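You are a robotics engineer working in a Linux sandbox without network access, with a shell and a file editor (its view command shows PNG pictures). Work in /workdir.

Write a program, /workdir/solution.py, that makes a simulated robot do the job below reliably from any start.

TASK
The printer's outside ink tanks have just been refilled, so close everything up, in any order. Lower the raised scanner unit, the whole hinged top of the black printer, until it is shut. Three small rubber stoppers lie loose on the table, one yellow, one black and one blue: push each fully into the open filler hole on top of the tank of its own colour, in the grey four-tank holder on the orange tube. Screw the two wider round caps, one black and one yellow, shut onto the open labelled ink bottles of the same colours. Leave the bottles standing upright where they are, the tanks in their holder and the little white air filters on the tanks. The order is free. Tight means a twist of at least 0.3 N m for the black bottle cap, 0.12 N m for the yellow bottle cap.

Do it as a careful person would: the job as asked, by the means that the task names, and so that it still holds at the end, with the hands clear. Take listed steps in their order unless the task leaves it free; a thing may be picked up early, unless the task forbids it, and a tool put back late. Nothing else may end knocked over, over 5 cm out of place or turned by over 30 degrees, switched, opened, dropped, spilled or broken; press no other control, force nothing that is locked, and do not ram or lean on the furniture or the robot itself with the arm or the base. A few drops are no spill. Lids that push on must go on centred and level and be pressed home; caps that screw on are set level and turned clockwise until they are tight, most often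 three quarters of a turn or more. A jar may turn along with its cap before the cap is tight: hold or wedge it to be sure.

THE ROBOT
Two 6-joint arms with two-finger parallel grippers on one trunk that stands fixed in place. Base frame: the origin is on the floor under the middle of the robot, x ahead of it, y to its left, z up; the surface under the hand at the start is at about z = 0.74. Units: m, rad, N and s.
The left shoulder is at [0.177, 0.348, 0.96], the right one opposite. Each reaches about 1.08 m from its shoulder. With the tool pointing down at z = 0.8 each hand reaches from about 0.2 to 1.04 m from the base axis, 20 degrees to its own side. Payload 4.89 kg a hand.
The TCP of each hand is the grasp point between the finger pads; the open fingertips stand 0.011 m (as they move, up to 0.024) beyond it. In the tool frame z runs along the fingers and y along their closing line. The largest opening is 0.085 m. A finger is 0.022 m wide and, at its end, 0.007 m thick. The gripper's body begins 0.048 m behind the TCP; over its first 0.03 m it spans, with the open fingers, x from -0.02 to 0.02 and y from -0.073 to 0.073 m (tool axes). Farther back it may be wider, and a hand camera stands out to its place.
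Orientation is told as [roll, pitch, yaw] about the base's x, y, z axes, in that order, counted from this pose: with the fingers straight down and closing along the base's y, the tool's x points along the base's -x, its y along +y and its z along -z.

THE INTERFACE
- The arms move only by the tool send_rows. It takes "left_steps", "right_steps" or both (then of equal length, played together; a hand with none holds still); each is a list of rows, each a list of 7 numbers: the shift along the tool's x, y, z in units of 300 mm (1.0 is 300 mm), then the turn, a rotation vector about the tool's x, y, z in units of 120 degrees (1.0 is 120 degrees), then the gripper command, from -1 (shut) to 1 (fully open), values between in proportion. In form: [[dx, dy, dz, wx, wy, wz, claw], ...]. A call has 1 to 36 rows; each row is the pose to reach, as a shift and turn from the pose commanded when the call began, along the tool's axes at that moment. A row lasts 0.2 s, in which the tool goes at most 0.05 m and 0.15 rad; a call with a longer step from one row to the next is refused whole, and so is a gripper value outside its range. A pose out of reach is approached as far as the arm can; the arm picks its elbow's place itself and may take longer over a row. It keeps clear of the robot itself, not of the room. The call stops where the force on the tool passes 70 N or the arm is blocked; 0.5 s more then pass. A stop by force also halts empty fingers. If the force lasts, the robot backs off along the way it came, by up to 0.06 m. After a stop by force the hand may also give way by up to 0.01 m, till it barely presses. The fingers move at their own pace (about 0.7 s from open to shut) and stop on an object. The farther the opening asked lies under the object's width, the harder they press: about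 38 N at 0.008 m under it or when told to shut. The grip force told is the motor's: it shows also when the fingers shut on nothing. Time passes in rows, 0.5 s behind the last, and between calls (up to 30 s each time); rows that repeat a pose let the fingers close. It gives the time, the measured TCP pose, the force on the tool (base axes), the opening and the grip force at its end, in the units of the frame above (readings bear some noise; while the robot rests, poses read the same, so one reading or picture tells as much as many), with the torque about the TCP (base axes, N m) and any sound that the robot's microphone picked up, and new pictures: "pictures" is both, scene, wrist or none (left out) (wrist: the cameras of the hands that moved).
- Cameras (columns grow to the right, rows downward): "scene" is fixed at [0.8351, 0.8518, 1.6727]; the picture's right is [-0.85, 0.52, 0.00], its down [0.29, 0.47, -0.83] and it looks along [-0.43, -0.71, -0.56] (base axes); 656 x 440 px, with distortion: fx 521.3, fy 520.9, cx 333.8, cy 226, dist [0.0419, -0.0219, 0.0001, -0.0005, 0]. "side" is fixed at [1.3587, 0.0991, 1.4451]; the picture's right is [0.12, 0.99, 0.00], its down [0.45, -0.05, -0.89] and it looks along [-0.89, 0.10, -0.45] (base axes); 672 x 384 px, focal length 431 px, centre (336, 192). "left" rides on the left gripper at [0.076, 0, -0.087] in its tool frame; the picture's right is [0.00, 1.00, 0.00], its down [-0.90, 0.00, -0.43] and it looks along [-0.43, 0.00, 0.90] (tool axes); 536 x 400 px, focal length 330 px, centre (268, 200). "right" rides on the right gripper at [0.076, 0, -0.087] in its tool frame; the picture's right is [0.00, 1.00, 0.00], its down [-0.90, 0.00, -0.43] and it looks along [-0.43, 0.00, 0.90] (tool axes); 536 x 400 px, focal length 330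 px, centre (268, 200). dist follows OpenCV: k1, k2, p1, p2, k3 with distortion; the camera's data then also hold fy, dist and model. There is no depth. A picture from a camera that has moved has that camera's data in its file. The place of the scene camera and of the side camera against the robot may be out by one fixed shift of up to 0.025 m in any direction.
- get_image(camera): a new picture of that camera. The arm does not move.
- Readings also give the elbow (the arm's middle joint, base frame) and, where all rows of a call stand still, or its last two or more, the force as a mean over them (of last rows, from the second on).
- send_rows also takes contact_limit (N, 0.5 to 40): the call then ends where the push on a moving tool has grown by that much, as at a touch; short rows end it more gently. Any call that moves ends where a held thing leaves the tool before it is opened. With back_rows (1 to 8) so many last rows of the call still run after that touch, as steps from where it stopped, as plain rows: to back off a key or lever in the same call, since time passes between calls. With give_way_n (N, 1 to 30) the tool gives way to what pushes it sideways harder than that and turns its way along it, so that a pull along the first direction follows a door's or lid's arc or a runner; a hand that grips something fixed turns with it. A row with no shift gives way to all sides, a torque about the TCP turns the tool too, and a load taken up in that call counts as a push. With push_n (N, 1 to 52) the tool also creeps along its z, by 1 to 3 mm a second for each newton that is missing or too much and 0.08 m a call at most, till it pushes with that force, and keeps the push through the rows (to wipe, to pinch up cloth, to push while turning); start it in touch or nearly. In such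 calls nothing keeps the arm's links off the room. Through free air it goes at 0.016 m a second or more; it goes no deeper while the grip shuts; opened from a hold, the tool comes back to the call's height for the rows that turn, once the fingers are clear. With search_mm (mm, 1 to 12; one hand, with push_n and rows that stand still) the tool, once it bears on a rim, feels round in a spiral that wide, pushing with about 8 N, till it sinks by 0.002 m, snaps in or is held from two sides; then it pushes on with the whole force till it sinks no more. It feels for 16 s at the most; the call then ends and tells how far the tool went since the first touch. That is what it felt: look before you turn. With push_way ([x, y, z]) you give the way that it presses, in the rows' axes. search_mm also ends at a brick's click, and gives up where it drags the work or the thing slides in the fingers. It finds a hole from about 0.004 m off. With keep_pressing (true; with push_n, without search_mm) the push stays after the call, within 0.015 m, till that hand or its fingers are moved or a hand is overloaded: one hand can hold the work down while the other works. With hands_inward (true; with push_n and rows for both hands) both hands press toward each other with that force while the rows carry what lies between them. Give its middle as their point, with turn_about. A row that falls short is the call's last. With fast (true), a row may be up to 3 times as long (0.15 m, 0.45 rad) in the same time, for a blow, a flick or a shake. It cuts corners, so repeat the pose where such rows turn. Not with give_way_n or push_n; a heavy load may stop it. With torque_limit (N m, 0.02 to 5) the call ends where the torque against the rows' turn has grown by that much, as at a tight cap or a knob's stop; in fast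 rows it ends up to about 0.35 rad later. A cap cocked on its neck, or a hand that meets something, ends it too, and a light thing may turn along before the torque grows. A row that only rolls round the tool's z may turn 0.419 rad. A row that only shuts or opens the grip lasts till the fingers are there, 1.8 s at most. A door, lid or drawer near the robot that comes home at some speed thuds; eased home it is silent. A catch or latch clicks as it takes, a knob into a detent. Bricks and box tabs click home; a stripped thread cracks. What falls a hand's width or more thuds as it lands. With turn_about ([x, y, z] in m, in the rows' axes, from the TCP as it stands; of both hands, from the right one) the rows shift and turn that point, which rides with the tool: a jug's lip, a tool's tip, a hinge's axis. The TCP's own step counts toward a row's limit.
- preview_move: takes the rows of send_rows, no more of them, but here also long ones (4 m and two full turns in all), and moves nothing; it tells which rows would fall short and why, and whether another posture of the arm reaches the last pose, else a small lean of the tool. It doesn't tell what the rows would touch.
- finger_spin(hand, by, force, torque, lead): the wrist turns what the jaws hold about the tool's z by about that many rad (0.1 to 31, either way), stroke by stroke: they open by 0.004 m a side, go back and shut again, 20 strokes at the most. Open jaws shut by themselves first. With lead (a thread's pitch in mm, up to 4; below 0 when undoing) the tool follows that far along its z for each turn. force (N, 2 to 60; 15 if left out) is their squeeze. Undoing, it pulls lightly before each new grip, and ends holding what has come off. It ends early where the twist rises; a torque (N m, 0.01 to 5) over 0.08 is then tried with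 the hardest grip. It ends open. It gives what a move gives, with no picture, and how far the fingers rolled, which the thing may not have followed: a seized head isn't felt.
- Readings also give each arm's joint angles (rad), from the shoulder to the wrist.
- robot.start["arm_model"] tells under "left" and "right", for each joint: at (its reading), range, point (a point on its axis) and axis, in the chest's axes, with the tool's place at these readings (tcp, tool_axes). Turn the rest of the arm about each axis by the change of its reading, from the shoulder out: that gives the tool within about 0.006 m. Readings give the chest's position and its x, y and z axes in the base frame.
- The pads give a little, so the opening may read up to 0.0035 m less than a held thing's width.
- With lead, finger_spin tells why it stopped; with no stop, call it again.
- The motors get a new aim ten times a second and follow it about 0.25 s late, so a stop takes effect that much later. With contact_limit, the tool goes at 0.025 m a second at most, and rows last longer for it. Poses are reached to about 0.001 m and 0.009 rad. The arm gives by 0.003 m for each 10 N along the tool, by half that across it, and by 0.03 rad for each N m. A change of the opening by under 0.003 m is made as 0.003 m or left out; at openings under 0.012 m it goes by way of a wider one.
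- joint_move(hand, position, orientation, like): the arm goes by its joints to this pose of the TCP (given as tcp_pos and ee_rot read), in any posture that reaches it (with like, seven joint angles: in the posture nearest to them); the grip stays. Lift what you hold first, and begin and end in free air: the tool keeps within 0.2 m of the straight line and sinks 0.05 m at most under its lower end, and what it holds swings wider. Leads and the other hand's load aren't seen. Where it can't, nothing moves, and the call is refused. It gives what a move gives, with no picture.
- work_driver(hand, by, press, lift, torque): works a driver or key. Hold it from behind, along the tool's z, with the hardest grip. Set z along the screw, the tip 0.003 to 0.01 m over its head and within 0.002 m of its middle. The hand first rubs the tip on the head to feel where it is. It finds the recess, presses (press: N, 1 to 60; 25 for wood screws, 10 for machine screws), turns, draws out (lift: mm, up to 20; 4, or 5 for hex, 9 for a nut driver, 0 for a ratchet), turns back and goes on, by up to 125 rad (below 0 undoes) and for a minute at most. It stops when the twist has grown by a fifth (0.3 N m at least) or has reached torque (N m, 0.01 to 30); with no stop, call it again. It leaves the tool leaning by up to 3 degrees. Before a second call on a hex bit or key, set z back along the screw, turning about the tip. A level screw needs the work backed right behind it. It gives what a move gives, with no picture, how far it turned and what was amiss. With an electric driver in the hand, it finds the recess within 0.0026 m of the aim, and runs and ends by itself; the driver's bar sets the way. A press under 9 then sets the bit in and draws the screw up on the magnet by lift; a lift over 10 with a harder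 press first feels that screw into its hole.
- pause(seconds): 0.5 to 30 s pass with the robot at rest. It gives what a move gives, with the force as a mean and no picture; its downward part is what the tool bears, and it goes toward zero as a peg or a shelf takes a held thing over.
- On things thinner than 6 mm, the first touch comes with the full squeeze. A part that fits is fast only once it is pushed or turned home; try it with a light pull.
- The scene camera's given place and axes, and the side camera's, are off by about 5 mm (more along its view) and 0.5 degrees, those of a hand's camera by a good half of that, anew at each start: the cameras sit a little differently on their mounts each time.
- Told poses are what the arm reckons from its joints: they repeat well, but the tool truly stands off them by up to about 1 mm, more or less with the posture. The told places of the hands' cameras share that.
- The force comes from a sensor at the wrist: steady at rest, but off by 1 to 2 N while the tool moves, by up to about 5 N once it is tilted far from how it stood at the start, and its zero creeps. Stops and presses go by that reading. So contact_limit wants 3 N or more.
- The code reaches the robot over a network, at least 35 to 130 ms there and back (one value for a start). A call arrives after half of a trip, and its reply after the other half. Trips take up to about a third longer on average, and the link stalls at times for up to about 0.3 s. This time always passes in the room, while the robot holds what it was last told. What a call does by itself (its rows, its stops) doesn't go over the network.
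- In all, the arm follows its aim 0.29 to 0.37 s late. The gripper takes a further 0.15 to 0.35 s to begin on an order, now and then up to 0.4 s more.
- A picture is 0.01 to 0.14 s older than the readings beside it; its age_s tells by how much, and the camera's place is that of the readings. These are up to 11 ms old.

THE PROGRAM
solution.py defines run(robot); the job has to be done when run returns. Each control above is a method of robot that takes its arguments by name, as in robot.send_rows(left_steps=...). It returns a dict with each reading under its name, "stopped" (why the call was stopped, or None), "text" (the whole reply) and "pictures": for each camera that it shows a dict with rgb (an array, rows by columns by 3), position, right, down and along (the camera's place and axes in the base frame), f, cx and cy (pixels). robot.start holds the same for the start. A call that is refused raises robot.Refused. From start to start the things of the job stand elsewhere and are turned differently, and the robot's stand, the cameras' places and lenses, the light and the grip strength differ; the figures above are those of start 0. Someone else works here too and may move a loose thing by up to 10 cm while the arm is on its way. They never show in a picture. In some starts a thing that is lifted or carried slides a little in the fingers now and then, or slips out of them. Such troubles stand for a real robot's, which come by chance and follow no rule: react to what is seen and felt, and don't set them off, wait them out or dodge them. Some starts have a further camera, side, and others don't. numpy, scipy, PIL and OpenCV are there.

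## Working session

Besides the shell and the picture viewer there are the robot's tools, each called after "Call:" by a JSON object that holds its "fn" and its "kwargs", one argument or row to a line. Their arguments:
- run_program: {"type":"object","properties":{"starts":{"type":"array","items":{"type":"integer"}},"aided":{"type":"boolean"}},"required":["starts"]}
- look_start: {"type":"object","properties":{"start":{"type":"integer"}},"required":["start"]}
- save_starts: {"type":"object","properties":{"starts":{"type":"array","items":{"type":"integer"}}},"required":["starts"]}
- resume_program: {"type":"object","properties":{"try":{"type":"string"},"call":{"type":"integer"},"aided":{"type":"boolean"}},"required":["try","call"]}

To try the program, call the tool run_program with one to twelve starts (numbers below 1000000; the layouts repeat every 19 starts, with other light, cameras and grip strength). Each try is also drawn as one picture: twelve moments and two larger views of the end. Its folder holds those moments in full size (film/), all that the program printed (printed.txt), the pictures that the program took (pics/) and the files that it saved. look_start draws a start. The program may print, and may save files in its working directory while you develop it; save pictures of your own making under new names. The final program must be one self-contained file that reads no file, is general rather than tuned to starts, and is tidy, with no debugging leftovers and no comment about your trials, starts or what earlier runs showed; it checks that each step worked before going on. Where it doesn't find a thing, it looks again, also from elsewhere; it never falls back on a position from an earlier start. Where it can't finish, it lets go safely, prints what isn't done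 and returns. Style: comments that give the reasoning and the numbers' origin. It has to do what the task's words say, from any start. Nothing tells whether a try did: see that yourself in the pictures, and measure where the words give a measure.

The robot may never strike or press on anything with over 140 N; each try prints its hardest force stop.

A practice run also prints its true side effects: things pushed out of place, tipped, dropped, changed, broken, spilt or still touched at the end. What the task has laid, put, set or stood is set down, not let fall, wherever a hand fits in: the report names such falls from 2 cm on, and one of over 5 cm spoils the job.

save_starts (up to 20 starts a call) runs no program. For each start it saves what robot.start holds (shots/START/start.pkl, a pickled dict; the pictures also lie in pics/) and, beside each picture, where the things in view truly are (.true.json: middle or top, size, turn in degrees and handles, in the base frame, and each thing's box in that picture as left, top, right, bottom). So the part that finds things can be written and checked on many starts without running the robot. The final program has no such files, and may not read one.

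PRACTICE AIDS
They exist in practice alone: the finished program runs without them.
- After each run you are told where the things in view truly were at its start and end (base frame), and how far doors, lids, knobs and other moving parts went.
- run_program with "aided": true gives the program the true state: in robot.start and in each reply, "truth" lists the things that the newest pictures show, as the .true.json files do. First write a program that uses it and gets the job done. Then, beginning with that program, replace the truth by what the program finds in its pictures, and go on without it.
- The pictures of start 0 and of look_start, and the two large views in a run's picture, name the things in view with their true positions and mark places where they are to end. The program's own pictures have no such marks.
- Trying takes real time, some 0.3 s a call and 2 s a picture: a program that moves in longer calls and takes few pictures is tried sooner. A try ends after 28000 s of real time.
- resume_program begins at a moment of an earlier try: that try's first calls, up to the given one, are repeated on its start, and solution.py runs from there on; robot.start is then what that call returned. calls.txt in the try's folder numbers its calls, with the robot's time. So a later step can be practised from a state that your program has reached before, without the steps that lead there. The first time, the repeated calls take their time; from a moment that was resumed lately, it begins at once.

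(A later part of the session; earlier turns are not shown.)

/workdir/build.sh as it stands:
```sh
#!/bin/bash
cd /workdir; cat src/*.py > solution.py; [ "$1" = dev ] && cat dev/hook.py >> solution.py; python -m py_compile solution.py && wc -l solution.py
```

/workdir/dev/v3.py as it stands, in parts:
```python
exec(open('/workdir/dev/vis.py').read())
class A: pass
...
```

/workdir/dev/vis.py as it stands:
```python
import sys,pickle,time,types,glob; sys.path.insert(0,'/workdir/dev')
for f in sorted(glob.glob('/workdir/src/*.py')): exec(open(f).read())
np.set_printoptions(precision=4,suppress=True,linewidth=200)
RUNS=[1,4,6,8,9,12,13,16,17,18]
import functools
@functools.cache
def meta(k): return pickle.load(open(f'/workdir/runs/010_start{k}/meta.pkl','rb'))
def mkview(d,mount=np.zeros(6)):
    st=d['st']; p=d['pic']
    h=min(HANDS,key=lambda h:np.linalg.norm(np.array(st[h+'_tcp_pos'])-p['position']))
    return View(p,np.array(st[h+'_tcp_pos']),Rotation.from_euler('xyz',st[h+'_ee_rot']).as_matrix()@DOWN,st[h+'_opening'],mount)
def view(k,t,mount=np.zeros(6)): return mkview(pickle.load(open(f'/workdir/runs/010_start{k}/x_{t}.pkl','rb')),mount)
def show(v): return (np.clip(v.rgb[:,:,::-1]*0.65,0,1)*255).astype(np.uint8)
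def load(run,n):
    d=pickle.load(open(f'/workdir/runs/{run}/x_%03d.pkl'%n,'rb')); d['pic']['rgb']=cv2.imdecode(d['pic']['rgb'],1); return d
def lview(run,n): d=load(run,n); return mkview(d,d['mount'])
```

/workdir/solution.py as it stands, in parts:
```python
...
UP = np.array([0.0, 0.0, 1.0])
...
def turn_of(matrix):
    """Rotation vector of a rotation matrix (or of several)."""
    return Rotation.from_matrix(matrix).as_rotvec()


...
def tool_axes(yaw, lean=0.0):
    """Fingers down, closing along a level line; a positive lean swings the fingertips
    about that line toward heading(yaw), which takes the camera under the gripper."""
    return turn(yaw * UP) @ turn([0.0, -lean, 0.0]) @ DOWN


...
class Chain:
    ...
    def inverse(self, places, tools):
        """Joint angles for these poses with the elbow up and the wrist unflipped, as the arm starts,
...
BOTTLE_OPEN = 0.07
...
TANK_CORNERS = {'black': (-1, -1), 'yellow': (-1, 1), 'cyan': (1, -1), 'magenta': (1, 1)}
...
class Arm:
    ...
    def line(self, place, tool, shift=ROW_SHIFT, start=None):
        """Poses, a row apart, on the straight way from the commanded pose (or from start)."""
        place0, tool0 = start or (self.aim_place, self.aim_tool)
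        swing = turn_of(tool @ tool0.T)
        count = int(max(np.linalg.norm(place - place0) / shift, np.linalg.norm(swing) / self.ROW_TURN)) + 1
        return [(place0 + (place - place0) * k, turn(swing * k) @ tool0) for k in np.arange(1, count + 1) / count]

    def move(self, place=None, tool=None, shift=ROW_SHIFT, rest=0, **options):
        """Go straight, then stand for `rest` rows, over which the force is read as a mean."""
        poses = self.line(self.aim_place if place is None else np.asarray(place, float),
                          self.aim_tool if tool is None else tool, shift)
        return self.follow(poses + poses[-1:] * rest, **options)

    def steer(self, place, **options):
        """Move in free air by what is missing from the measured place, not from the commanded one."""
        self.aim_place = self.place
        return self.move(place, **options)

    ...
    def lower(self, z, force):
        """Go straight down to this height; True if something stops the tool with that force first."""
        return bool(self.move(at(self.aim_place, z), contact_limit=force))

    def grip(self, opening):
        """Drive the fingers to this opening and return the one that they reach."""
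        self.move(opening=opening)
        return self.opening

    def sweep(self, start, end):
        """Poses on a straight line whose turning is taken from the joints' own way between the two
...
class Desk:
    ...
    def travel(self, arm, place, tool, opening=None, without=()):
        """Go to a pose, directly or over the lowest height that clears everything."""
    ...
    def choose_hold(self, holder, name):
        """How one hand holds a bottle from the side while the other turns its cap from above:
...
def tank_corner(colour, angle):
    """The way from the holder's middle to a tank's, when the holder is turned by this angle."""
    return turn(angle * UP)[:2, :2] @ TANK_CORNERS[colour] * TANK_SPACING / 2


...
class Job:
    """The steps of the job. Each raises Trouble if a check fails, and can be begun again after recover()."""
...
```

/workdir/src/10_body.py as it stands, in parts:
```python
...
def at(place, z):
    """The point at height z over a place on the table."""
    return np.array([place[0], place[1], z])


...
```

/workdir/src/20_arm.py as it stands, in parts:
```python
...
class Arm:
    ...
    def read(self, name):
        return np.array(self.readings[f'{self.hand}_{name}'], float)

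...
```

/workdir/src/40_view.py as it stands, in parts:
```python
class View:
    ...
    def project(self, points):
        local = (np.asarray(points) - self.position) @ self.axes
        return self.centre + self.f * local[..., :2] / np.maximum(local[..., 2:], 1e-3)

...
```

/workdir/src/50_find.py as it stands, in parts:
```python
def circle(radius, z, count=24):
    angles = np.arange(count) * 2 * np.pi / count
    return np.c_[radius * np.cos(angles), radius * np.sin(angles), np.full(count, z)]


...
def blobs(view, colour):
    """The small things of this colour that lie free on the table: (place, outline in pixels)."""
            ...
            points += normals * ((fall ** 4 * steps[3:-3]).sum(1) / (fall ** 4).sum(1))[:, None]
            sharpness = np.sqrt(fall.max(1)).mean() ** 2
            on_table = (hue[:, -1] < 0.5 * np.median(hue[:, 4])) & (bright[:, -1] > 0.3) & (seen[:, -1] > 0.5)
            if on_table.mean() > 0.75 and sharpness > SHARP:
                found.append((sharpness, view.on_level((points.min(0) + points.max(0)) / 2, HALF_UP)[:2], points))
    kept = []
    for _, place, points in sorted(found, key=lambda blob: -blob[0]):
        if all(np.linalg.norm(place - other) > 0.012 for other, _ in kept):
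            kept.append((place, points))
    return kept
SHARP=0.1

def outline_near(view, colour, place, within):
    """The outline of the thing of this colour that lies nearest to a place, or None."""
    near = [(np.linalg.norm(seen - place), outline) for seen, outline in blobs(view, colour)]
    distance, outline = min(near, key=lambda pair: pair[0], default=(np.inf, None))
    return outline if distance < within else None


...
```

View /workdir/v/t.png

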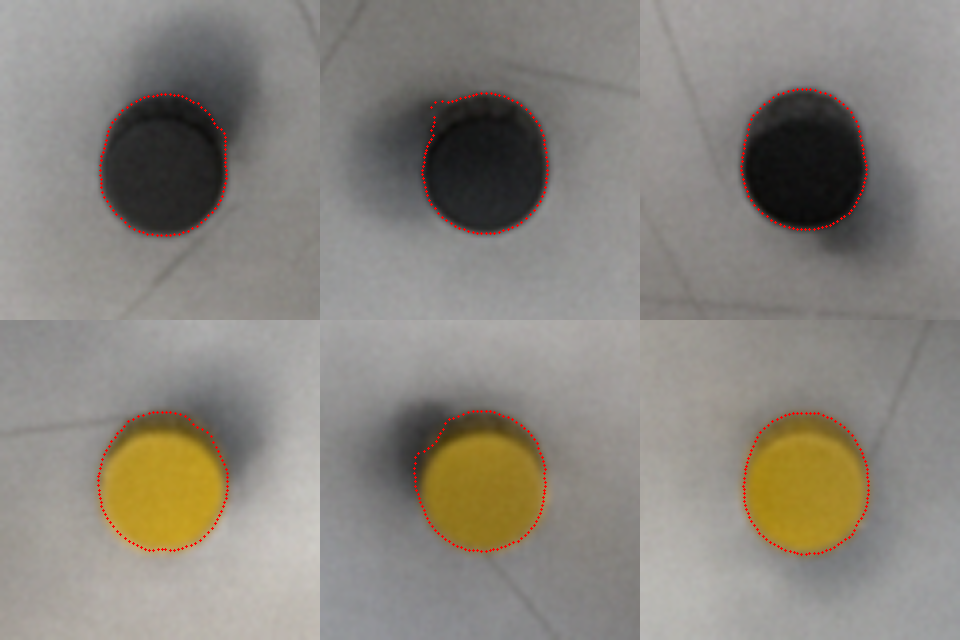

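```bash
cd /workdir && cat > dev/v4.py <<'E'
src=open('/workdir/dev/vis.py').read(); exec(src)
f=open('/workdir/src/50_find.py').read().replace("kept.append((place, points))","kept.append((place, points)); S.append((_,place))").replace("SHARP=0.1","SHARP=0.05"); exec(f)
tr={'black':[(-.14,-.08),(-.2,-.2)],'yellow':[(-.16,.05),(-.22,.18)],'cyan':[(-.2,-.02)]}
for col in tr:
    A,B=[],[]
    for k in RUNS:
        c=meta(k)['c']
        for t in ('s0','s2','s3','s1'):
            S=[]; blobs(view(k,t),col)
            for s,p in S:
                if p[0]<c[0]+0.04 and abs(p[1])<0.65: (A if min(np.linalg.norm(p-c-x) for x in tr[col])<0.012 else B).append(round(float(s),2))
    print(col,'true',sorted(A)[:12],len(A),'false',sorted(B)[::-1][:40],len(B))
E
python dev/v4.py; ./build.sh dev
```

```text
black true [0.28, 0.28, 0.29, 0.3, 0.31, 0.32, 0.32, 0.32, 0.33, 0.33, 0.33, 0.34] 62 false [0.51, 0.49, 0.46, 0.43, 0.41, 0.4, 0.38, 0.37, 0.37, 0.36, 0.36, 0.35, 0.35, 0.34, 0.34, 0.33, 0.32, 0.32, 0.31, 0.31, 0.31, 0.31, 0.31, 0.31, 0.3, 0.3, 0.3, 0.29, 0.28, 0.28, 0.27, 0.27, 0.27, 0.27, 0.27, 0.26, 0.25, 0.24, 0.24, 0.23] 46
yellow true [0.21, 0.23, 0.23, 0.25, 0.26, 0.26, 0.27, 0.27, 0.27, 0.27, 0.28, 0.28] 66 false [0.33, 0.32, 0.32, 0.3, 0.3, 0.27, 0.27, 0.27, 0.26, 0.25, 0.25, 0.24, 0.24, 0.24, 0.24, 0.22, 0.22, 0.22, 0.22, 0.22, 0.21, 0.2, 0.2, 0.2, 0.19, 0.19, 0.19, 0.18, 0.17, 0.17, 0.17, 0.16, 0.15, 0.12] 34
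cyan true [0.26, 0.26, 0.26, 0.27, 0.27, 0.27, 0.3, 0.3, 0.31, 0.32, 0.32, 0.32] 31 false [0.32] 1
1261 solution.py
```

Call:
{"fn": "run_program", "kwargs": {
  "starts": [0],
  "aided": true
}}

```text
start 0: the program ran to its end; ended at 680 s after 425 calls; force stops 1, the hardest at 70 N; side effects: none; picture: runs/017_start0/film.png
truly, at the start (base frame, m): scanner unit middle [0.954, 0.239, 0.987], turned to 31.3 degrees (shut 0.0, open 50.0); cyan tank stopper middle [0.33, -0.05, 0.748], turned -90.0 degrees; cyan ink tank middle [0.552, -0.052, 0.782], turned -90.0 degrees; yellow tank stopper middle [0.37, 0.02, 0.748], turned -90.0 degrees; yellow ink tank middle [0.508, -0.008, 0.782], turned -90.0 degrees; black tank stopper middle [0.39, -0.11, 0.748], turned -90.0 degrees; black ink tank middle [0.507, -0.052, 0.782], turned -90.0 degrees; black ink bottle middle [0.435, -0.183, 0.801], turned -84.0 degrees; yellow ink bottle middle [0.431, 0.138, 0.801], turned -127.0 degrees; spray bottle trigger middle [0.555, 0.587, 0.965], turned to -0.0 degrees (shut 0.0, open 20.0)
truly, at the end (base frame, m): scanner unit middle [0.919, 0.239, 0.91], turned to 0.2 degrees (shut 0.0, open 50.0); cyan tank stopper middle [0.552, -0.052, 0.825], turned -94.0 degrees; cyan ink tank middle [0.552, -0.052, 0.782], turned -90.0 degrees; yellow tank stopper middle [0.507, -0.009, 0.825], turned -94.0 degrees; yellow ink tank middle [0.507, -0.009, 0.782], turned -90.0 degrees; black tank stopper middle [0.508, -0.052, 0.825], turned -85.0 degrees; black ink tank middle [0.508, -0.052, 0.782], turned -90.0 degrees; black ink bottle middle [0.435, -0.183, 0.801], turned -84.0 degrees; yellow ink bottle middle [0.43, 0.138, 0.801], turned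 -132.0 degrees; spray bottle trigger middle [0.555, 0.586, 0.965], turned to -0.0 degrees (shut 0.0, open 20.0)
truly, parts that move: scanner unit turns from 0 (shut) to 50 (open) degrees: 31.3 at the start, 0.1 to 31.3 on the way, 0.2 at the end; spray bottle trigger turns from 0 (shut) to 20 (open) degrees: -0 at the start, -0 to -0 on the way, -0 at the end; start key slides from 0 (shut) to 1 (open) mm: -0 at the start, -0 to -0 on the way, -0 at the end; feed key slides from 0 (shut) to 1 (open) mm: -0 at the start, -0 to -0 on the way, -0 at the end; clean key slides from 0 (shut) to 1 (open) mm: -0 at the start, -0 to -0 on the way, -0 at the end; document lid turns from 0 (shut) to 100 (open) degrees: -0 at the start, -0 to -0 on the way, -0 at the end; minus key slides from 0 (shut) to 1 (open) mm: -0 at the start, -0 to -0 on the way, -0 at the end; copy key slides from 0 (shut) to 1 (open) mm: -0 at the start, -0 to -0 on the way, -0 at the end
the blue stopper: the cyan stopper has slipped
the black stopper: what was taken for the black stopper has another shape
the yellow stopper: the yellow stopper is not in its tank
the black cap: what was taken for the black cap has another shape
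the yellow cap: the left hand did not get to [0.383 0.112 0.817]: None
the blue stopper: the cyan stopper is not in its tank
the black stopper: what was taken for the black stopper has another shape
the yellow stopper: the yellow stopper is not where it was seen
the black cap: what was taken for the black cap has another shape
the yellow cap: the yellow bottle is not where it was seen
the blue stopper: the cyan stopper is not to be seen
the black stopper: what was taken for the black stopper has another shape
the yellow stopper: the yellow stopper is not where it was seen
the black cap: what was taken for the black cap has another shape
the yellow cap: the yellow bottle is not where it was seen
the blue stopper: the cyan stopper is not to be seen
the black stopper: the black stopper is not in its tank
the yellow stopper: the yellow stopper is not to be seen
the black cap: what was taken for the black cap has another shape
the yellow cap: the yellow bottle is not where it was seen
Not done: the blue stopper, the black stopper, the yellow stopper, the black cap, the yellow cap
```

```bash
cd /workdir && cut -c1-210 runs/017_start0/log.txt | head -150
```

```text
  15.1 #10 survey {'cyan tank': [-1.8, -4.3], 'black bottle': [-1.0, -3.0], 'yellow bottle': [-1.0, -2.0], 'black cap': [0.3283, -0.2318], 'black stopper': [-2.0, -1.9], 'yellow cap': [0.3081, 0.1494], 'yellow 
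  15.1 #10 PLUG cyan
  38.1 #23   fit 6 miss 0.54 shift [1.1, 2.1]
  38.1 #23 measured left cyan stopper [0.3292, -0.0503] err [-0.8, -0.3] tab -50 mount [-1.6, -1.2, 1.5, 0.9, 0.2, -0.5]
  44.5 #29 tanks [[-0.0, -1.0], [-1.0, 0.4], [-0.6, -1.4], [-0.9, 0.4]] turn -0.001 [0.58, 0.58, 0.66, 0.55]
  44.5 #29 PICK left cyan stopper
  47.0 #31   fit 1 miss 0.24 shift [-0.0, 0.2]
  49.7 #33      l {'contact_limit': 7} [ 0.3319 -0.0539  0.7739] yaw 0.71 F [0.1 0.1 1.2] Tz 0.0 op 0.0155 
  50.8 #34      l {} [ 0.3319 -0.0538  0.7745] yaw 0.71 F [ 0.1 -0.4  1.4] Tz 0.01 op 0.0036 stopped in row 1 (left hand): the force on the tool passed i
  50.8 #34      grip l 0 -> 0.0036 [ 0.3319 -0.0538  0.7745] [ 0.1 -0.4  1.4]
  52.2 #35 TROUBLE the cyan stopper has slipped
  52.2 #35 RECOVER
  64.1 #44 survey {'cyan tank': [-1.8, -4.3], 'black bottle': [-1.0, -3.0], 'yellow bottle': [-1.0, -2.0], 'black cap': [-0.6, -1.8], 'black stopper': [-1.2, -1.4], 'yellow cap': [-0.5, -1.0], 'yellow stopper':
  64.1 #44 PLUG black
  81.8 #51   fit 3 miss 1.00 shift [1.0, 0.5]
  81.8 #51 TROUBLE what was taken for the black stopper has another shape
  81.8 #51 RECOVER
  95.0 #61 survey {'cyan tank': [-1.8, -4.3], 'black bottle': [-1.0, -3.0], 'yellow bottle': [-1.0, -2.0], 'black cap': [-0.7, -3.1], 'black stopper': [-1.6, -2.7], 'yellow cap': [-1.2, -1.3], 'yellow stopper':
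  95.0 #61 PLUG yellow
 112.0 #68   fit 3 miss 0.60 shift [0.7, 0.5]
 112.0 #68 measured left yellow stopper [0.3694, 0.0194] err [-0.6, -0.6] tab 140 mount [-1.5, -1.2, 1.1, 1.0, 0.4, -1.5]
 118.6 #74 tanks [[0.1, -1.0], [-1.2, 0.4], [-0.6, -1.4], [-0.8, 0.5]] turn 0.001 [0.58, 0.58, 0.66, 0.56]
 118.6 #74 PICK left yellow stopper
 125.6 #76   fit 1 miss 0.49 shift [0.2, -0.0]
 128.4 #78      l {'contact_limit': 7} [0.366  0.0226 0.7738] yaw 0.86 F [0.2 0.3 0.5] Tz 0.02 op 0.0164 
 129.6 #79      grip l 0 -> 0.0036 [0.3659 0.0227 0.7738] [0.  0.3 0.4]
 132.8 #82    (true) yellow tank stopper [0.508, -0.008, 0.895] tilt 2 [0.886, 0.904]
 132.8 #82    in hand yellow stopper [-0.5, -5.0, 25.3] tilt 2
 132.8 #82   hole 0.67 [0.4, -0.4]
 136.3 #85      l {'contact_limit': 8} [ 0.5032 -0.0047  0.8503] yaw 0.79 F [ 0.  -0.1  0. ] Tz 0.02 op 0.004 stopped in row 1 (left hand): the force on the tool changed  heard: snap
 137.7 #86      l {'contact_limit': 22} [ 0.5036 -0.0052  0.8502] yaw 0.79 F [-0.7  0.2  3.3] Tz 0.01 op 0.004 stopped in row 1 (left hand): the force on the tool changed 
 141.3 #89      grip l 0 -> 0.0 [ 0.5037 -0.0049  0.8675] [-0.2  0.2 -0.3]
 142.7 #90      l {'contact_limit': 25} [ 0.5042 -0.0054  0.8562] yaw 0.79 F [-1.9  2.3 20.1] Tz 0.02 op 0.0 
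 143.8 #91 TROUBLE the yellow stopper is not in its tank
 143.8 #91 RECOVER
 146.4 #93    (true) yellow tank stopper [0.507, -0.008, 0.825] tilt 0 [0.816, 0.833]
 155.6 #100 survey {'cyan tank': [-2.8, -4.3], 'black bottle': [-1.0, -3.0], 'yellow bottle': [-1.0, -2.0], 'black cap': [-1.1, -1.8], 'black stopper': [-1.7, -2.1], 'yellow cap': [-1.0, -1.3], 'yellow stopper'
 155.6 #100 CAP black
 170.0 #107   fit 3 miss 1.91 shift [1.0, 1.1]
 170.0 #107 TROUBLE what was taken for the black cap has another shape
 170.0 #107 RECOVER
 183.3 #117 survey {'cyan tank': [-2.8, -4.3], 'black bottle': [-1.0, -3.0], 'yellow bottle': [-1.0, 0.0], 'black cap': [-0.6, -1.9], 'black stopper': [-1.1, -1.5], 'yellow cap': [-0.6, -0.7], 'yellow stopper':
 183.3 #117 CAP yellow
 193.4 #123   fit 3 miss 0.35 shift [1.1, 2.0]
 193.4 #123 measured right yellow cap [0.3105, 0.1512] err [0.5, 1.2] tab 12 mount [0.4, 1.7, -1.5, -2.2, 0.5, -0.6]
 199.6 #129   neck 3 0.74 [1.1, 1.2]
 199.6 #129 bottle right yellow bottle [0.4311, 0.1392] err [0.1, 1.2]
 199.6 #129 PICK right yellow cap
 202.5 #131   fit 1 miss 0.59 shift [-0.1, 0.2]
 205.2 #133      r {'contact_limit': 7} [0.3106 0.1508 0.7661] yaw -0.00 F [ 0.5  0.  -0.7] Tz 0.02 op 0.0359 
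 206.7 #134      grip r 0 -> 0.0235 [0.3106 0.1508 0.7662] [ 0.2 -0.8 -0.5]
 210.4 #137    (true) yellow bottle cap [0.451, 0.161, 0.902] tilt 1 [0.894, 0.91]
 210.4 #137    in hand yellow cap [0.8, -0.6, 18.0] tilt 1
 210.4 #137   neck 1 0.85 [0.3, 0.6]
 213.8 #140      r {'contact_limit': 6} [0.4308 0.1391 0.88  ] yaw 0.85 F [-0.2  0.1  0.1] Tz 0.0 op 0.0235 stopped in row 1 (right hand): the force on the tool changed
 215.1 #141      r {'push_n': 6} [0.4311 0.1393 0.8799] yaw 0.85 F [-0.3 -1.   7.8] Tz 0.01 op 0.0235 
 218.4 #142      r {'push_n': 6} [0.4311 0.139  0.8788] yaw -0.85 F [-0.4 -0.3  7.5] Tz 0.02 op 0.0235 
 220.0 #143      grip r 0.036 -> 0.0363 [0.431  0.1389 0.8789] [ 0.5  0.1 -1.3]
 220.9 #144 TIGHTEN right yellow
 229.9 #146 TROUBLE the left hand did not get to [0.383 0.112 0.817]: None
 229.9 #146 RECOVER
 232.8 #148    (true) yellow bottle cap [0.43, 0.138, 0.86] tilt 0 [0.852, 0.868]
 241.8 #155 survey {'cyan tank': [-2.8, -2.3], 'black bottle': [-3.0, -1.0], 'yellow bottle': [0.0, 0.0], 'black cap': [-1.5, 0.8], 'black stopper': [-2.0, 0.1], 'cyan stopper': [-1.9, 0.0]} 0.0
 241.8 #155 SHUT_SCANNER
 247.3 #158   plate None
 249.4 #160   plate [0.812  0.2439 1.0879]
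 263.2 #163      l {'contact_limit': 12} [0.7659 0.2428 0.9641] yaw 0.00 F [2.7 2.2 2.3] Tz -0.23 op 0.0 stopped in row 30 (left hand): the force on the tool changed heard: thud
 268.2 #166 PLUG cyan
 271.7 #168    (true) scanner unit [0.919, 0.239, 0.91] tilt None None
 271.7 #168    (true) ink tube [0.573, 0.108, 0.825] tilt None None
 280.0 #172   fit 3 miss 0.62 shift [0.7, -0.0]
 280.0 #172 measured left cyan stopper [0.3297, -0.05] err [-1.3, -0.0] tab -47 mount [-1.8, -1.2, 1.3, 0.9, 1.1, -1.5]
 286.4 #178 tanks [[-0.7, -1.0], [-1.5, 0.2], [-1.4, -1.4], [-1.7, 0.3]] turn 0.010 [0.58, 0.51, 0.67, 0.52]
 286.4 #178 PICK left cyan stopper
 288.8 #180   fit 1 miss 0.26 shift [-0.1, -0.0]
 291.5 #182      l {'contact_limit': 7} [ 0.333 -0.053  0.774] yaw 0.75 F [0.2 0.  0.8] Tz 0.01 op 0.016 
 293.0 #183      grip l 0 -> 0.0036 [ 0.3332 -0.0529  0.7747] [-0.2 -0.1  2.8]
 296.3 #186    (true) cyan tank stopper [0.553, -0.053, 0.889] tilt 0 [0.881, 0.898]
 296.3 #186    in hand cyan stopper [-0.3, 3.6, 29.8] tilt 0
 296.3 #186   hole 0.71 [-0.0, 0.2]
 299.7 #189      l {'contact_limit': 8} [ 0.5553 -0.0568  0.8546] yaw 0.80 F [ 0.5 -0.3  0.9] Tz 0.0 op 0.004 stopped in row 1 (left hand): the force on the tool changed  heard: snap
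 301.2 #190      l {'contact_limit': 22} [ 0.555  -0.0567  0.8526] yaw 0.80 F [ 0.1 -0.1 -0.5] Tz 0.0 op 0.004 stopped in row 1 (left hand): the force on the tool changed 
 304.7 #193      grip l 0 -> 0.0 [ 0.5543 -0.0564  0.8689] [ 0.3 -0.2 -0.2]
 306.2 #194      l {'contact_limit': 25} [ 0.5552 -0.057   0.8563] yaw 0.80 F [-0.5  0.5 17.3] Tz 0.01 op 0.0 
 307.2 #195 TROUBLE the cyan stopper is not in its tank
 307.2 #195 RECOVER
 310.1 #197    (true) cyan tank stopper [0.551, -0.052, 0.825] tilt 0 [0.816, 0.833]
 319.2 #204 survey {'cyan tank': [-0.8, -2.3], 'black bottle': [-1.0, -1.0], 'yellow bottle': [0.0, 0.0], 'black cap': [-1.4, 0.1], 'black stopper': [-1.7, 0.0]} 0.0
 319.2 #204 PLUG black
 336.5 #211   fit 3 miss 1.14 shift [1.5, -1.0]
 336.5 #211 TROUBLE what was taken for the black stopper has another shape
 336.5 #211 RECOVER
 349.6 #221 survey {'cyan tank': [-0.8, -2.3], 'black bottle': [-1.0, -1.0], 'yellow bottle': [0.0, 0.0], 'black cap': [-1.2, -0.1], 'black stopper': [-1.7, -0.0], 'yellow stopper': [24.8, 43.6]} 0.0
 349.6 #221 PLUG yellow
 360.4 #226 TROUBLE the yellow stopper is not where it was seen
 360.4 #226 RECOVER
 373.0 #236 survey {'cyan tank': [-0.8, -2.3], 'black bottle': [-3.0, -1.0], 'yellow bottle': [0.0, 0.0], 'black cap': [-1.5, 0.6], 'black stopper': [-2.0, -0.3]} 0.0
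 373.0 #236 CAP black
 386.5 #243   fit 3 miss 1.89 shift [1.5, -1.3]
 386.5 #243 TROUBLE what was taken for the black cap has another shape
 386.5 #243 RECOVER
 399.8 #253 survey {'cyan tank': [-0.8, -2.3], 'black bottle': [-1.0, -1.0], 'yellow bottle': [0.0, 0.0], 'black cap': [-1.4, 0.5], 'black stopper': [-1.8, 0.4], 'yellow stopper': [49.3, 541.3]} 0.0
 399.8 #253 CAP yellow
 411.4 #259   neck 3 0.34 [0.7, 1.4]
 411.4 #259 TROUBLE the yellow bottle is not where it was seen
 411.4 #259 RECOVER
 428.3 #269 survey {'cyan tank': [-0.8, -2.3], 'black bottle': [-1.0, -1.0], 'yellow bottle': [0.0, 0.0], 'black cap': [-1.1, -0.2], 'black stopper': [-1.6, -0.1], 'yellow stopper': [24.4, 43.0]} 0.0
 428.3 #269 PLUG cyan
 431.6 #270 TROUBLE the cyan stopper is not to be seen
 431.6 #270 RECOVER
 442.8 #279 survey {'cyan tank': [-0.8, -2.3], 'black bottle': [-3.0, -1.0], 'yellow bottle': [0.0, 0.0], 'black cap': [-1.6, 0.5], 'black stopper': [-1.9, -0.4], 'yellow stopper': [34.9, 32.4]} 0.0
 442.8 #279 PLUG black
 459.8 #286   fit 3 miss 1.14 shift [1.6, -0.5]
 459.8 #286 TROUBLE what was taken for the black stopper has another shape
 459.8 #286 RECOVER
 473.1 #296 survey {'cyan tank': [-0.8, -2.3], 'black bottle': [-1.0, -1.0], 'yellow bottle': [0.0, 0.0], 'black cap': [-1.5, 0.6], 'black stopper': [-1.8, 0.4], 'yellow stopper': [50.7, 542.0]} 0.0
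 473.1 #296 PLUG yellow
 479.0 #299 TROUBLE the yellow stopper is not where it was seen
 479.0 #299 RECOVER
 493.1 #309 survey {'cyan tank': [-0.8, -2.3], 'black bottle': [-1.0, -1.0], 'yellow bottle': [0.0, 0.0], 'black cap': [-1.2, -0.2], 'black stopper': [-1.5, 0.2], 'yellow stopper': [24.7, 43.2]} 0.0
 493.1 #309 CAP black
 507.3 #316   fit 3 miss 1.91 shift [1.2, -0.8]
 507.3 #316 TROUBLE what was taken for the black cap has another shape
 507.3 #316 RECOVER
 520.6 #326 survey {'cyan tank': [-0.8, -2.3], 'black bottle': [-1.0, -1.0], 'yellow bottle': [0.0, 0.0], 'black cap': [-1.5, 0.7], 'black stopper': [-2.0, -0.2]} 0.0
 520.6 #326 CAP yellow
 532.5 #332   neck 3 0.32 [0.7, 1.4]
 532.5 #332 TROUBLE the yellow bottle is not where it was seen
 532.5 #332 RECOVER
 548.7 #342 survey {'cyan tank': [-0.8, -2.3], 'black bottle': [-1.0, -1.0], 'yellow bottle': [0.0, -2.0], 'black cap': [-1.5, 0.1], 'black stopper': [-1.8, 0.1], 'yellow stopper': [50.0, 540.4]} 0.0
 548.7 #342 PLUG cyan
 552.0 #343 TROUBLE the cyan stopper is not to be seen
 552.0 #343 RECOVER
 564.5 #352 survey {'cyan tank': [-0.8, -2.3], 'black bottle': [-1.0, -1.0], 'yellow bottle': [0.0, 0.0], 'black cap': [-1.0, 0.2], 'black stopper': [-1.4, 0.1], 'yellow stopper': [24.9, 43.9]} 0.0
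 564.5 #352 PLUG black
 581.9 #359   fit 3 miss 0.84 shift [1.0, -1.0]
 581.9 #359 measured left black stopper [0.3896, -0.1109] err [-0.4, -0.9] tab -140 mount [-1.7, -1.2, 1.2, 0.8, 1.0, -1.1]
 588.7 #365 tanks [[-0.8, -1.1], [-1.4, 1.1], [-1.0, -1.0], [-1.6, 0.0]] turn 0.001 [0.64, 0.52, 0.57, 0.58]
 588.7 #365 PICK left black stopper
 593.1 #367   fit 1 miss 0.28 shift [-0.4, 0.2]
 595.9 #369      l {'contact_limit': 7} [ 0.3858 -0.1141  0.774 ] yaw -0.88 F [ 0.7 -0.1  0.5] Tz 0.02 op 0.0164 
 597.1 #370      grip l 0 -> 0.0036 [ 0.3858 -0.1141  0.774 ] [ 0.7 -0.2  0.5]
 600.1 #373    (true) black tank stopper [0.508, -0.052, 0.894] tilt 1 [0.885, 0.903]
 600.1 #373    in hand black stopper [0.1, 5.0, 25.3] tilt 1
 600.1 #373   hole 0.70 [0.7, -0.3]
 603.7 #376      l {'contact_limit': 8} [ 0.5041 -0.057   0.8507] yaw -0.79 F [0.5 0.1 0.1] Tz 0.0 op 0.004 stopped in row 1 (left hand): the force on the tool changed  heard: snap
 605.1 #377      l {'contact_limit': 22} [ 0.5047 -0.0574  0.8503] yaw -0.79 F [0.4 0.1 2.5] Tz -0.01 op 0.004 stopped in row 1 (left hand): the force on the tool changed 
 608.5 #380      grip l 0 -> 0.0 [ 0.5038 -0.0564  0.8686] [ 0.3 -0.6 -0.5]
 610.0 #381      l {'contact_limit': 25} [ 0.5042 -0.0569  0.8565] yaw -0.78 F [-1.7 -0.6 18.1] Tz 0.03 op 0.0 
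 611.0 #382 TROUBLE the black stopper is not in its tank
```

```bash
cd /workdir && sed -n '33,36p;144,148p' runs/017_start0/calls.txt | cut -c1-600; ls runs/017_start0/film; python - <<'E'
exec(open('/workdir/dev/vis.py').read())
R='017_start0'
ims=[]
for n in (82,186,373):
    v=lview(R,n); ims.append(cv2.resize(show(v)[180:340,188:348],None,fx=2,fy=2,interpolation=cv2.INTER_CUBIC))
rows=[np.hstack(ims)]
for ns,nm in (((47,49,51),'black tank stopper'),((103,105,107),'black bottle cap')):
    ims=[]
    c=np.array([0.39,-0.11] if 'stop' in nm else [0.33,-0.23])
    for n in ns:
        v=lview(R,n); o=outline_near(v,'black',c,0.02)
        u=v.project(at(c,0.748)).astype(int); im=cv2.resize(show(v)[u[1]-40:u[1]+40,u[0]-40:u[0]+40],None,fx=4,fy=4,interpolation=cv2.INTER_CUBIC)
        for p in o if o is not None else []: cv2.circle(im,tuple(((p-u+40.5)*4).astype(int).tolist()),1,(0,0,255),-1)
        ims.append(im)
    rows.append(np.hstack(ims))
cv2.imwrite('v/t.png',np.vstack(rows))
E
```

```text
33 49.7 s send_rows
34 50.8 s send_rows
35 52.2 s send_rows
36 54.7 s send_rows
144 220.9 s send_rows
145 225.5 s send_rows
146 229.9 s send_rows
147 232.8 s send_rows
148 232.9 s get_image
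00_0s.png
01_24s.png
02_62s.png
03_89s.png
04_119s.png
05_170s.png
06_214s.png
07_296s.png
08_373s.png
09_461s.png
10_638s.png
11_680s.png
```

View /workdir/v/t.png

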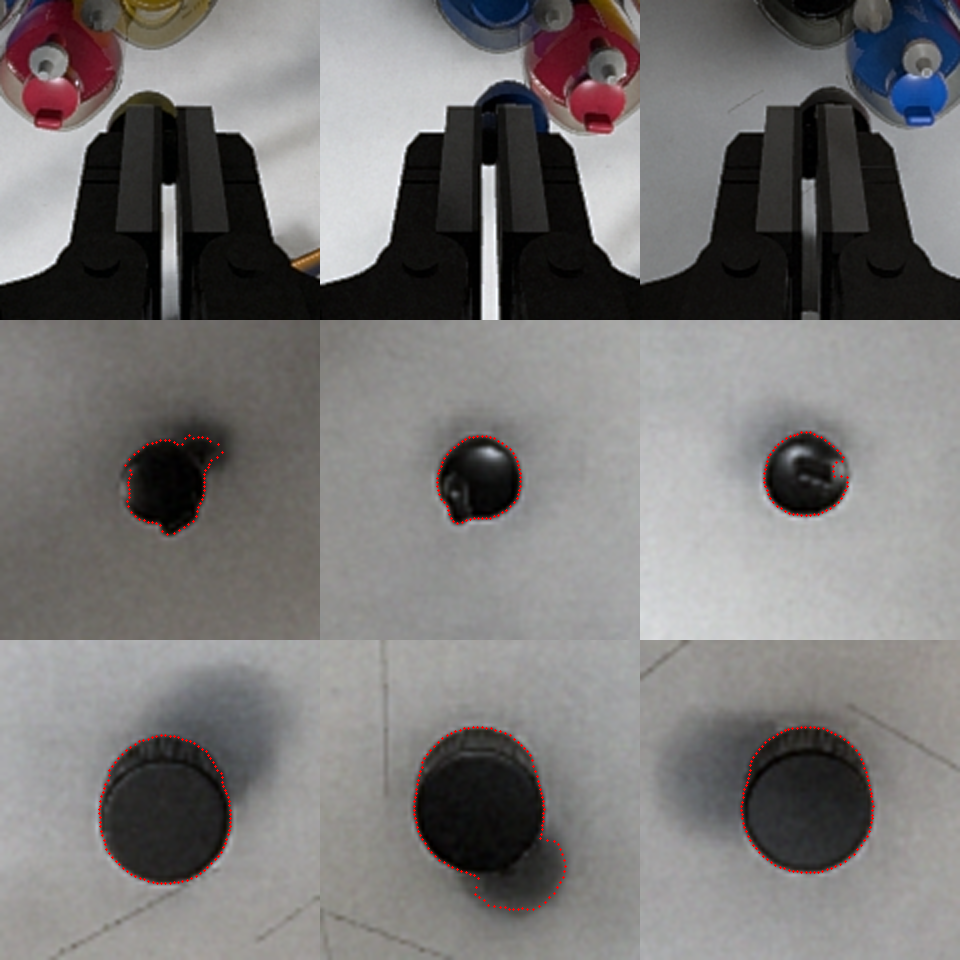

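```bash
cd /workdir && cat > dev/xhead.py <<'E'
import pickle
np.set_printoptions(precision=4,suppress=True,linewidth=220)
def setup(robot,k):
    st=pickle.load(open(f'/workdir/shots/{k}/start.pkl','rb'))
    for n in ('arm_model',): robot.start.setdefault(n,st[n])
    return Job(robot)
def true(robot,arm,name,cam=None):
    o=robot.get_image(camera=cam or arm.hand); t=[t for t in o['truth'] if t['name']==name]
    if not t: return None
    t=t[0]; return np.array(t['centre']),(arm.tool.T@(t['centre']-arm.place)*1000).round(1),t.get('tilt'),t.get('turn')
E
cat > dev/x1.py <<'E'
def run(robot):
    J=setup(robot,0); a=J.left; N='cyan tank stopper'
    p=a.place.copy(); print(p,true(robot,a,N))
    for op in (0.016,0.009):
        a.grip(op); a.steer(at(p,0.778)); r=a.move(at(p,0.765),contact_limit=4); print('touch',op,a.opening,a.place,a.force,r)
        a.steer(at(p,0.785))
    for z in (0.7738,0.7748,0.7758):
        a.grip(0.016); a.steer(at(p,0.785)); a.steer(at(p,z)); b=a.place
        r=a.move(opening=0); print(z,b,a.place,a.force,a.opening,r)
        a.move(at(a.aim_place,0.80)); print('   ',a.opening,true(robot,a,N))
        a.steer(at(p,0.785)); a.lower(0.77,4); print('   down',a.place); a.grip(0.016); a.move(at(a.aim_place,0.80)); print('   ',true(robot,a,N))
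E
cat src/*.py dev/xhead.py dev/x1.py > solution.py
```

```text
(no output)
```

Call:
{"fn": "resume_program", "kwargs": {
  "try": "017_start0",
  "call": 32,
  "aided": true
}}

```text
start 0: the program ran to its end; ended at 84 s after 42 calls; force stops 0; side effects: none; picture: runs/018_start0/film.png
truly, at the start (base frame, m): scanner unit middle [0.954, 0.239, 0.987], turned to 31.3 degrees (shut 0.0, open 50.0); cyan tank stopper middle [0.33, -0.05, 0.748], turned -90.0 degrees; cyan ink tank middle [0.552, -0.052, 0.782], turned -90.0 degrees; yellow tank stopper middle [0.37, 0.02, 0.748], turned -90.0 degrees; yellow ink tank middle [0.508, -0.008, 0.782], turned -90.0 degrees; black tank stopper middle [0.39, -0.11, 0.748], turned -90.0 degrees; black ink tank middle [0.507, -0.052, 0.782], turned -90.0 degrees; black ink bottle middle [0.435, -0.183, 0.801], turned -84.0 degrees; yellow ink bottle middle [0.431, 0.138, 0.801], turned -127.0 degrees; spray bottle trigger middle [0.555, 0.587, 0.965], turned to -0.0 degrees (shut 0.0, open 20.0)
truly, at the end (base frame, m): scanner unit middle [0.954, 0.239, 0.987], turned to 31.3 degrees (shut 0.0, open 50.0); cyan tank stopper middle [0.332, -0.048, 0.748], turned -100.0 degrees; cyan ink tank middle [0.552, -0.052, 0.782], turned -90.0 degrees; yellow tank stopper middle [0.37, 0.02, 0.748], turned -90.0 degrees; yellow ink tank middle [0.508, -0.008, 0.782], turned -90.0 degrees; black tank stopper middle [0.39, -0.11, 0.748], turned -90.0 degrees; black ink tank middle [0.507, -0.052, 0.782], turned -90.0 degrees; black ink bottle middle [0.435, -0.183, 0.801], turned -84.0 degrees; yellow ink bottle middle [0.431, 0.138, 0.801], turned -127.0 degrees; black bottle cap middle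 [0.33, -0.23, 0.748], turned -90.0 degrees; air filter middle [0.519, -0.042, 0.83], turned -90.0 degrees; air filter middle [0.519, -0.018, 0.83], turned -90.0 degrees; ink tank holder middle [0.53, -0.03, 0.746], turned -90.0 degrees; yellow bottle cap middle [0.31, 0.15, 0.748], turned -90.0 degrees; air filter middle [0.541, -0.042, 0.83], turned -90.0 degrees; air filter middle [0.541, -0.018, 0.83], turned -90.0 degrees
truly, parts that move: scanner unit turns from 0 (shut) to 50 (open) degrees: 31.3 at the start, 31.3 to 31.3 on the way, 31.3 at the end; spray bottle trigger turns from 0 (shut) to 20 (open) degrees: -0 at the start, -0 to -0 on the way, -0 at the end
[ 0.3327 -0.0534  0.7957] (array([ 0.33 , -0.05 ,  0.748]), array([-0.2,  4.3, 47.7]), 0, None)
touch 0.016 0.0155 [ 0.3324 -0.0532  0.7734] [0.1 0.  2.7] stopped in row 1 (left hand): the force on the tool changed by as much as was asked; the commanded pose now lies on the row's line, as far along as the tool got
touch 0.009 0.0092 [ 0.3325 -0.0532  0.7738] [0.  0.2 1.8] stopped in row 1 (left hand): the force on the tool changed by as much as was asked; the commanded pose now lies on the row's line, as far along as the tool got
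0.7738 [ 0.3326 -0.0538  0.774 ] [ 0.3325 -0.0538  0.774 ] [ 0.2 -0.2  0.4] 0.0036 None
    0.0036 (array([ 0.331, -0.05 ,  0.775]), array([-0.9,  4.3, 25. ]), 1, None)
   down [ 0.3322 -0.0537  0.7738]
    (array([ 0.331, -0.05 ,  0.748]), array([-1.4,  3.8, 52. ]), 0, None)
0.7748 [ 0.3323 -0.0538  0.7747] [ 0.332  -0.0536  0.775 ] [0.4 0.5 0.9] 0.0036 None
    0.0036 (array([ 0.33 , -0.049,  0.774]), array([-1.5,  4.8, 25.9]), 2, None)
   down [ 0.3336 -0.0536  0.7749]
    (array([ 0.331, -0.049,  0.748]), array([-1.4,  4.3, 51.7]), 0, None)
0.7758 [ 0.3326 -0.0541  0.7762] [ 0.3326 -0.054   0.776 ] [0.  0.2 0.2] 0.0036 None
    0.0036 (array([ 0.331, -0.049,  0.773]), array([-2. ,  4.9, 26.9]), 1, None)
   down [ 0.3331 -0.0534  0.7762]
    (array([ 0.332, -0.048,  0.748]), array([-2.5,  4.4, 51.3]), 0, None)
```

```bash
cd /workdir && cat > dev/x2.py <<'E'
def run(robot):
    J=setup(robot,0); D=J.desk; L,R=J.arms
    D.holder=np.array([0.53,-0.03]); D.places={f'{c} tank':D.holder+tank_corner(c,0) for c in TANK_CORNERS}
    D.places.update({'yellow bottle':np.array([0.4311,0.1392]),'black bottle':np.array([0.435,-0.183]),'cyan stopper':np.array([0.33,-0.05]),'black stopper':np.array([0.39,-0.11]),'black cap':np.array([0.33,-0.23])})
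    h=D.choose_hold(L,'yellow bottle'); print(h.score,h.gap,h.place,h.tool[:,2],h.yaw,h.wait,R.place,L.place)
    so=at(h.place,h.place[2]+0.012)-0.05*np.cross(h.tool[:,1],UP)
    f=robot.send_rows
    def g(**k):
        print('PREVIEW',robot.preview_move(**k)['text'][:900]); r=f(**k); print(r['text'][:700]); return r
    robot.send_rows=g
    print(L.chain.inverse(so,h.tool),L.chain.limits.T)
    try: D.travel(L,so,h.tool,BOTTLE_OPEN)
    except Trouble as e: print(e,L.place,L.joints)
E
cat src/*.py dev/xhead.py dev/x2.py > solution.py
```

```text
(no output)
```

Call:
{"fn": "resume_program", "kwargs": {
  "try": "017_start0",
  "call": 145
}}

```text
start 0: the program ran to its end; ended at 230 s after 2 calls; force stops 1, the hardest at 70 N; side effects: none; picture: runs/019_start0/film.png
truly, at the start (base frame, m): scanner unit middle [0.954, 0.239, 0.987], turned to 31.3 degrees (shut 0.0, open 50.0); cyan tank stopper middle [0.33, -0.05, 0.748], turned -90.0 degrees; cyan ink tank middle [0.552, -0.052, 0.782], turned -90.0 degrees; yellow tank stopper middle [0.37, 0.02, 0.748], turned -90.0 degrees; yellow ink tank middle [0.508, -0.008, 0.782], turned -90.0 degrees; black tank stopper middle [0.39, -0.11, 0.748], turned -90.0 degrees; black ink tank middle [0.507, -0.052, 0.782], turned -90.0 degrees; black ink bottle middle [0.435, -0.183, 0.801], turned -84.0 degrees; yellow ink bottle middle [0.431, 0.138, 0.801], turned -127.0 degrees; spray bottle trigger middle [0.555, 0.587, 0.965], turned to -0.0 degrees (shut 0.0, open 20.0)
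truly, at the end (base frame, m): scanner unit middle [0.954, 0.239, 0.987], turned to 31.3 degrees (shut 0.0, open 50.0); cyan tank stopper middle [0.331, -0.05, 0.748], turned -99.0 degrees; cyan ink tank middle [0.553, -0.052, 0.782], turned -90.0 degrees; yellow tank stopper middle [0.508, -0.009, 0.825], turned -95.0 degrees; yellow ink tank middle [0.508, -0.009, 0.782], turned -90.0 degrees; black tank stopper middle [0.39, -0.11, 0.748], turned -90.0 degrees; black ink tank middle [0.508, -0.052, 0.782], turned -90.0 degrees; black ink bottle middle [0.435, -0.183, 0.801], turned -84.0 degrees; yellow ink bottle middle [0.431, 0.139, 0.801], turned -128.0 degrees; yellow bottle cap middle [0.431, 0.139, 0.86], turned -145.0 degrees; ink tube middle [0.572, 0.107, 0.82]; air filter middle [0.519, -0.019, 0.83], turned -90.0 degrees; air filter middle [0.541, -0.018, 0.83], turned -90.0 degrees; magenta tank stopper middle [0.553, -0.008, 0.825], turned -90.0 degrees; air filter middle [0.519, -0.042, 0.83], turned -90.0 degrees; air filter middle [0.541, -0.042, 0.83], turned -90.0 degrees
truly, parts that move: scanner unit turns from 0 (shut) to 50 (open) degrees: 31.3 at the start, 31.3 to 31.3 on the way, 31.3 at the end; spray bottle trigger turns from 0 (shut) to 20 (open) degrees: -0 at the start, -0 to -0 on the way, -0 at the end
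0.012061412317508352 0.011201345064296708 [0.4265 0.1365 0.8047] [ 0.7718  0.4456 -0.4536] 0.85 [ 0.42 -0.48  1.34] [ 0.4233 -0.4781  1.3396] [0.4234 0.4759 1.3453]
(array([[0.9435, 0.6645, 2.3312, 3.1961, 2.6604, 1.3455]]), array([0.2312])) [[-2.9671 -1.6581  0.0349 -1.1519 -2.9671 -3.0543]
 [ 2.9671  1.9548  2.8623  4.7648  2.9671  3.0543]]
PREVIEW left hand would fall short: row 16, 17, 18, 19, 20, 21 (row 16: the arm would meet the robot's body; short by 0.028 m and 0.105 rad; no clear posture reaches the last pose from here; it does with the tool turned by [-0.157, 0.122, -0.157] rad about the base axes)
clock: 230.1
left_tcp_pos: [0.3865, 0.1529, 0.9587]
left_ee_rot: [0.311, -0.944, 0.293]
left_wrist_force: [1.5, 3.0, 0.5]
left_wrist_torque: [-0.33, 0.03, -0.1]
left_opening: 0.0703
left_finger_force: 0.0
left_joint angles: [0.843, 0.117, 0.0, 2.313, 2.513, 2.546, 1.251]
left_elbow: [0.088, 0.378, 1.3821]
left hand out of reach, approached as far as the arm can: row 16 (row 16: the arm would meet the robot's body; short by 0.028 m and 0.105 rad)
right_tcp_pos: [0.4234, -0.4782, 1.3395]
right_ee_rot: [-0.003, 0.004, 0.002]
right_wrist_force: [0.0, 0.1, -1.4]
right_wrist_torque: [-0.01, 0.01, -0.01]
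right_opening: 0.0363
right_finger_force: 0.1
right_joint angles: [-0.527, -0.213, 0.0, 1.23, 1
the left hand did not get to [0.383 0.112 0.817]: None [0.3865 0.1529 0.9587] [0.843 0.117 2.313 2.513 2.546 1.251]
```

```bash
cd /workdir && python - <<'E'
import cv2,numpy as np,glob
fs=sorted(glob.glob('runs/019_start0/film/*')); print(fs); a=cv2.imread(fs[-1]); print(a.shape)
b=cv2.imread('start0/pics/000_side.png'); c=cv2.imread('start0/pics/000_scene.png'); print(b.shape,c.shape)
b=cv2.resize(b[0:300,136:536],None,fx=2,fy=2,interpolation=cv2.INTER_CUBIC)
a=cv2.resize(a,None,fx=600/a.shape[0],fy=600/a.shape[0]); cv2.imwrite('v/t.png',np.hstack([b,a]))
E
```

```text
['runs/019_start0/film/00_47s.png', 'runs/019_start0/film/01_59s.png', 'runs/019_start0/film/02_73s.png', 'runs/019_start0/film/03_89s.png', 'runs/019_start0/film/04_104s.png', 'runs/019_start0/film/05_119s.png', 'runs/019_start0/film/06_133s.png', 'runs/019_start0/film/07_149s.png', 'runs/019_start0/film/08_170s.png', 'runs/019_start0/film/09_191s.png', 'runs/019_start0/film/10_214s.png', 'runs/019_start0/film/11_230s.png']
(400, 640, 3)
(384, 672, 3) (440, 656, 3)
```

View /workdir/v/t.png

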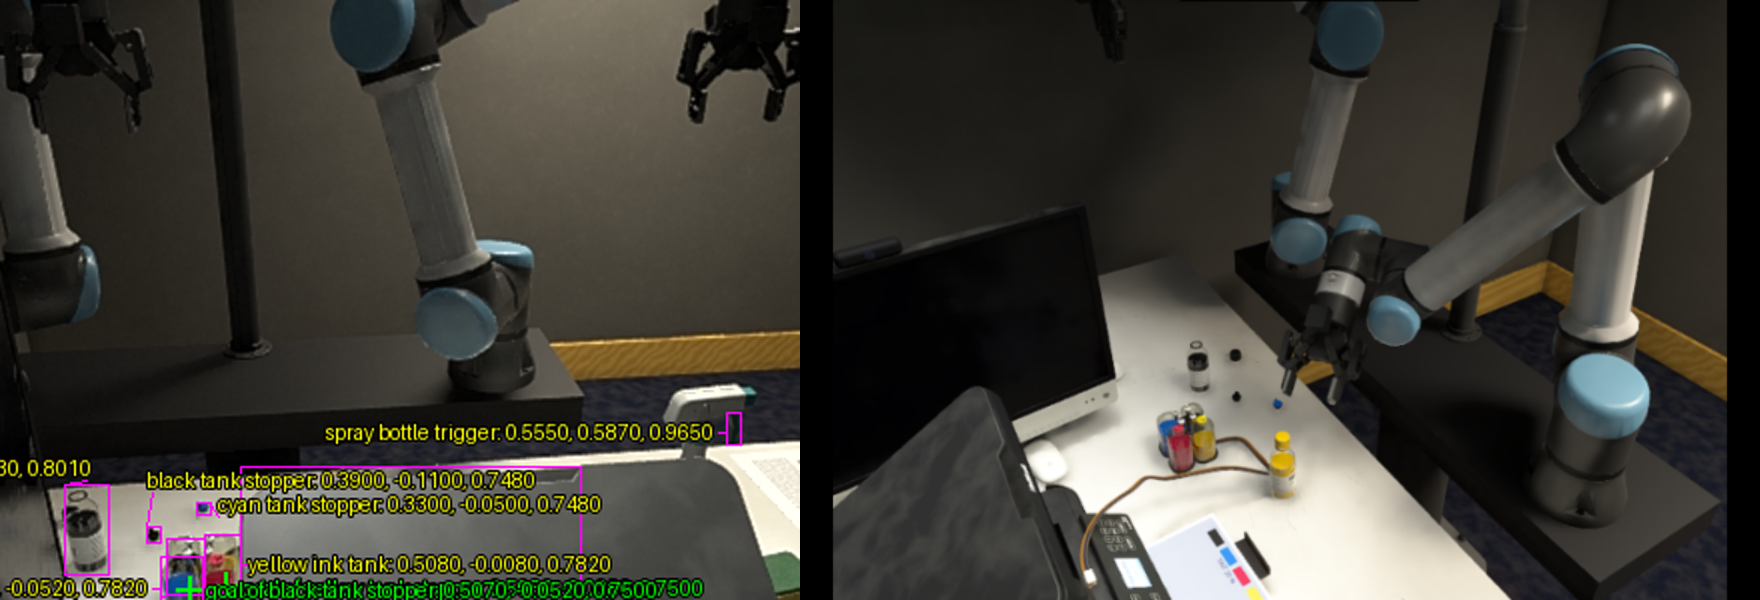

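```bash
cd /workdir && cat > dev/x3.py <<'E'
import time
def run(robot):
    J=setup(robot,0); g=np.random.default_rng(0); out=[]; t0=time.time()
    while time.time()-t0<240 and len(out)<500:
        a=J.arms[len(out)%2]
        p=np.array([g.uniform(0.28,0.6),g.uniform(-0.3,0.52)*a.side,0.802]); tool=tool_axes(np.radians(g.uniform(-110,110)),g.uniform(1.0,1.12))
        if g.random()<0.3: p[2]=g.uniform(0.78,0.95); p[0]=g.uniform(0.18,0.4); tool=tool_axes(g.uniform(-3.14,3.14),g.choice([0,0.35,-0.35]))
        q,room=a.chain.inverse(p,tool)
        if room[0]<0.03: continue
        top=(p+0.12*UP,tool); poses=a.sweep((a.aim_place,a.aim_tool),top)+a.line(p,tool,0.03,start=top)
        if len(poses)>36: continue
        rows=[[*map(float,a.aim_tool.T@(pl-a.aim_place)/0.3),*map(float,turn_of(a.aim_tool.T@t)/np.radians(120)),0.65] for pl,t in poses]
        try: txt=robot.preview_move(**{a.hand+'_steps':rows})['text']
        except robot.Refused as e: txt='REFUSED '+str(e)
        out.append((a.hand,poses,txt))
    pickle.dump(out,open('prev.pkl','wb')); print(len(out),time.time()-t0)
E
cat src/*.py dev/xhead.py dev/x3.py > solution.py
```

```text
(no output)
```

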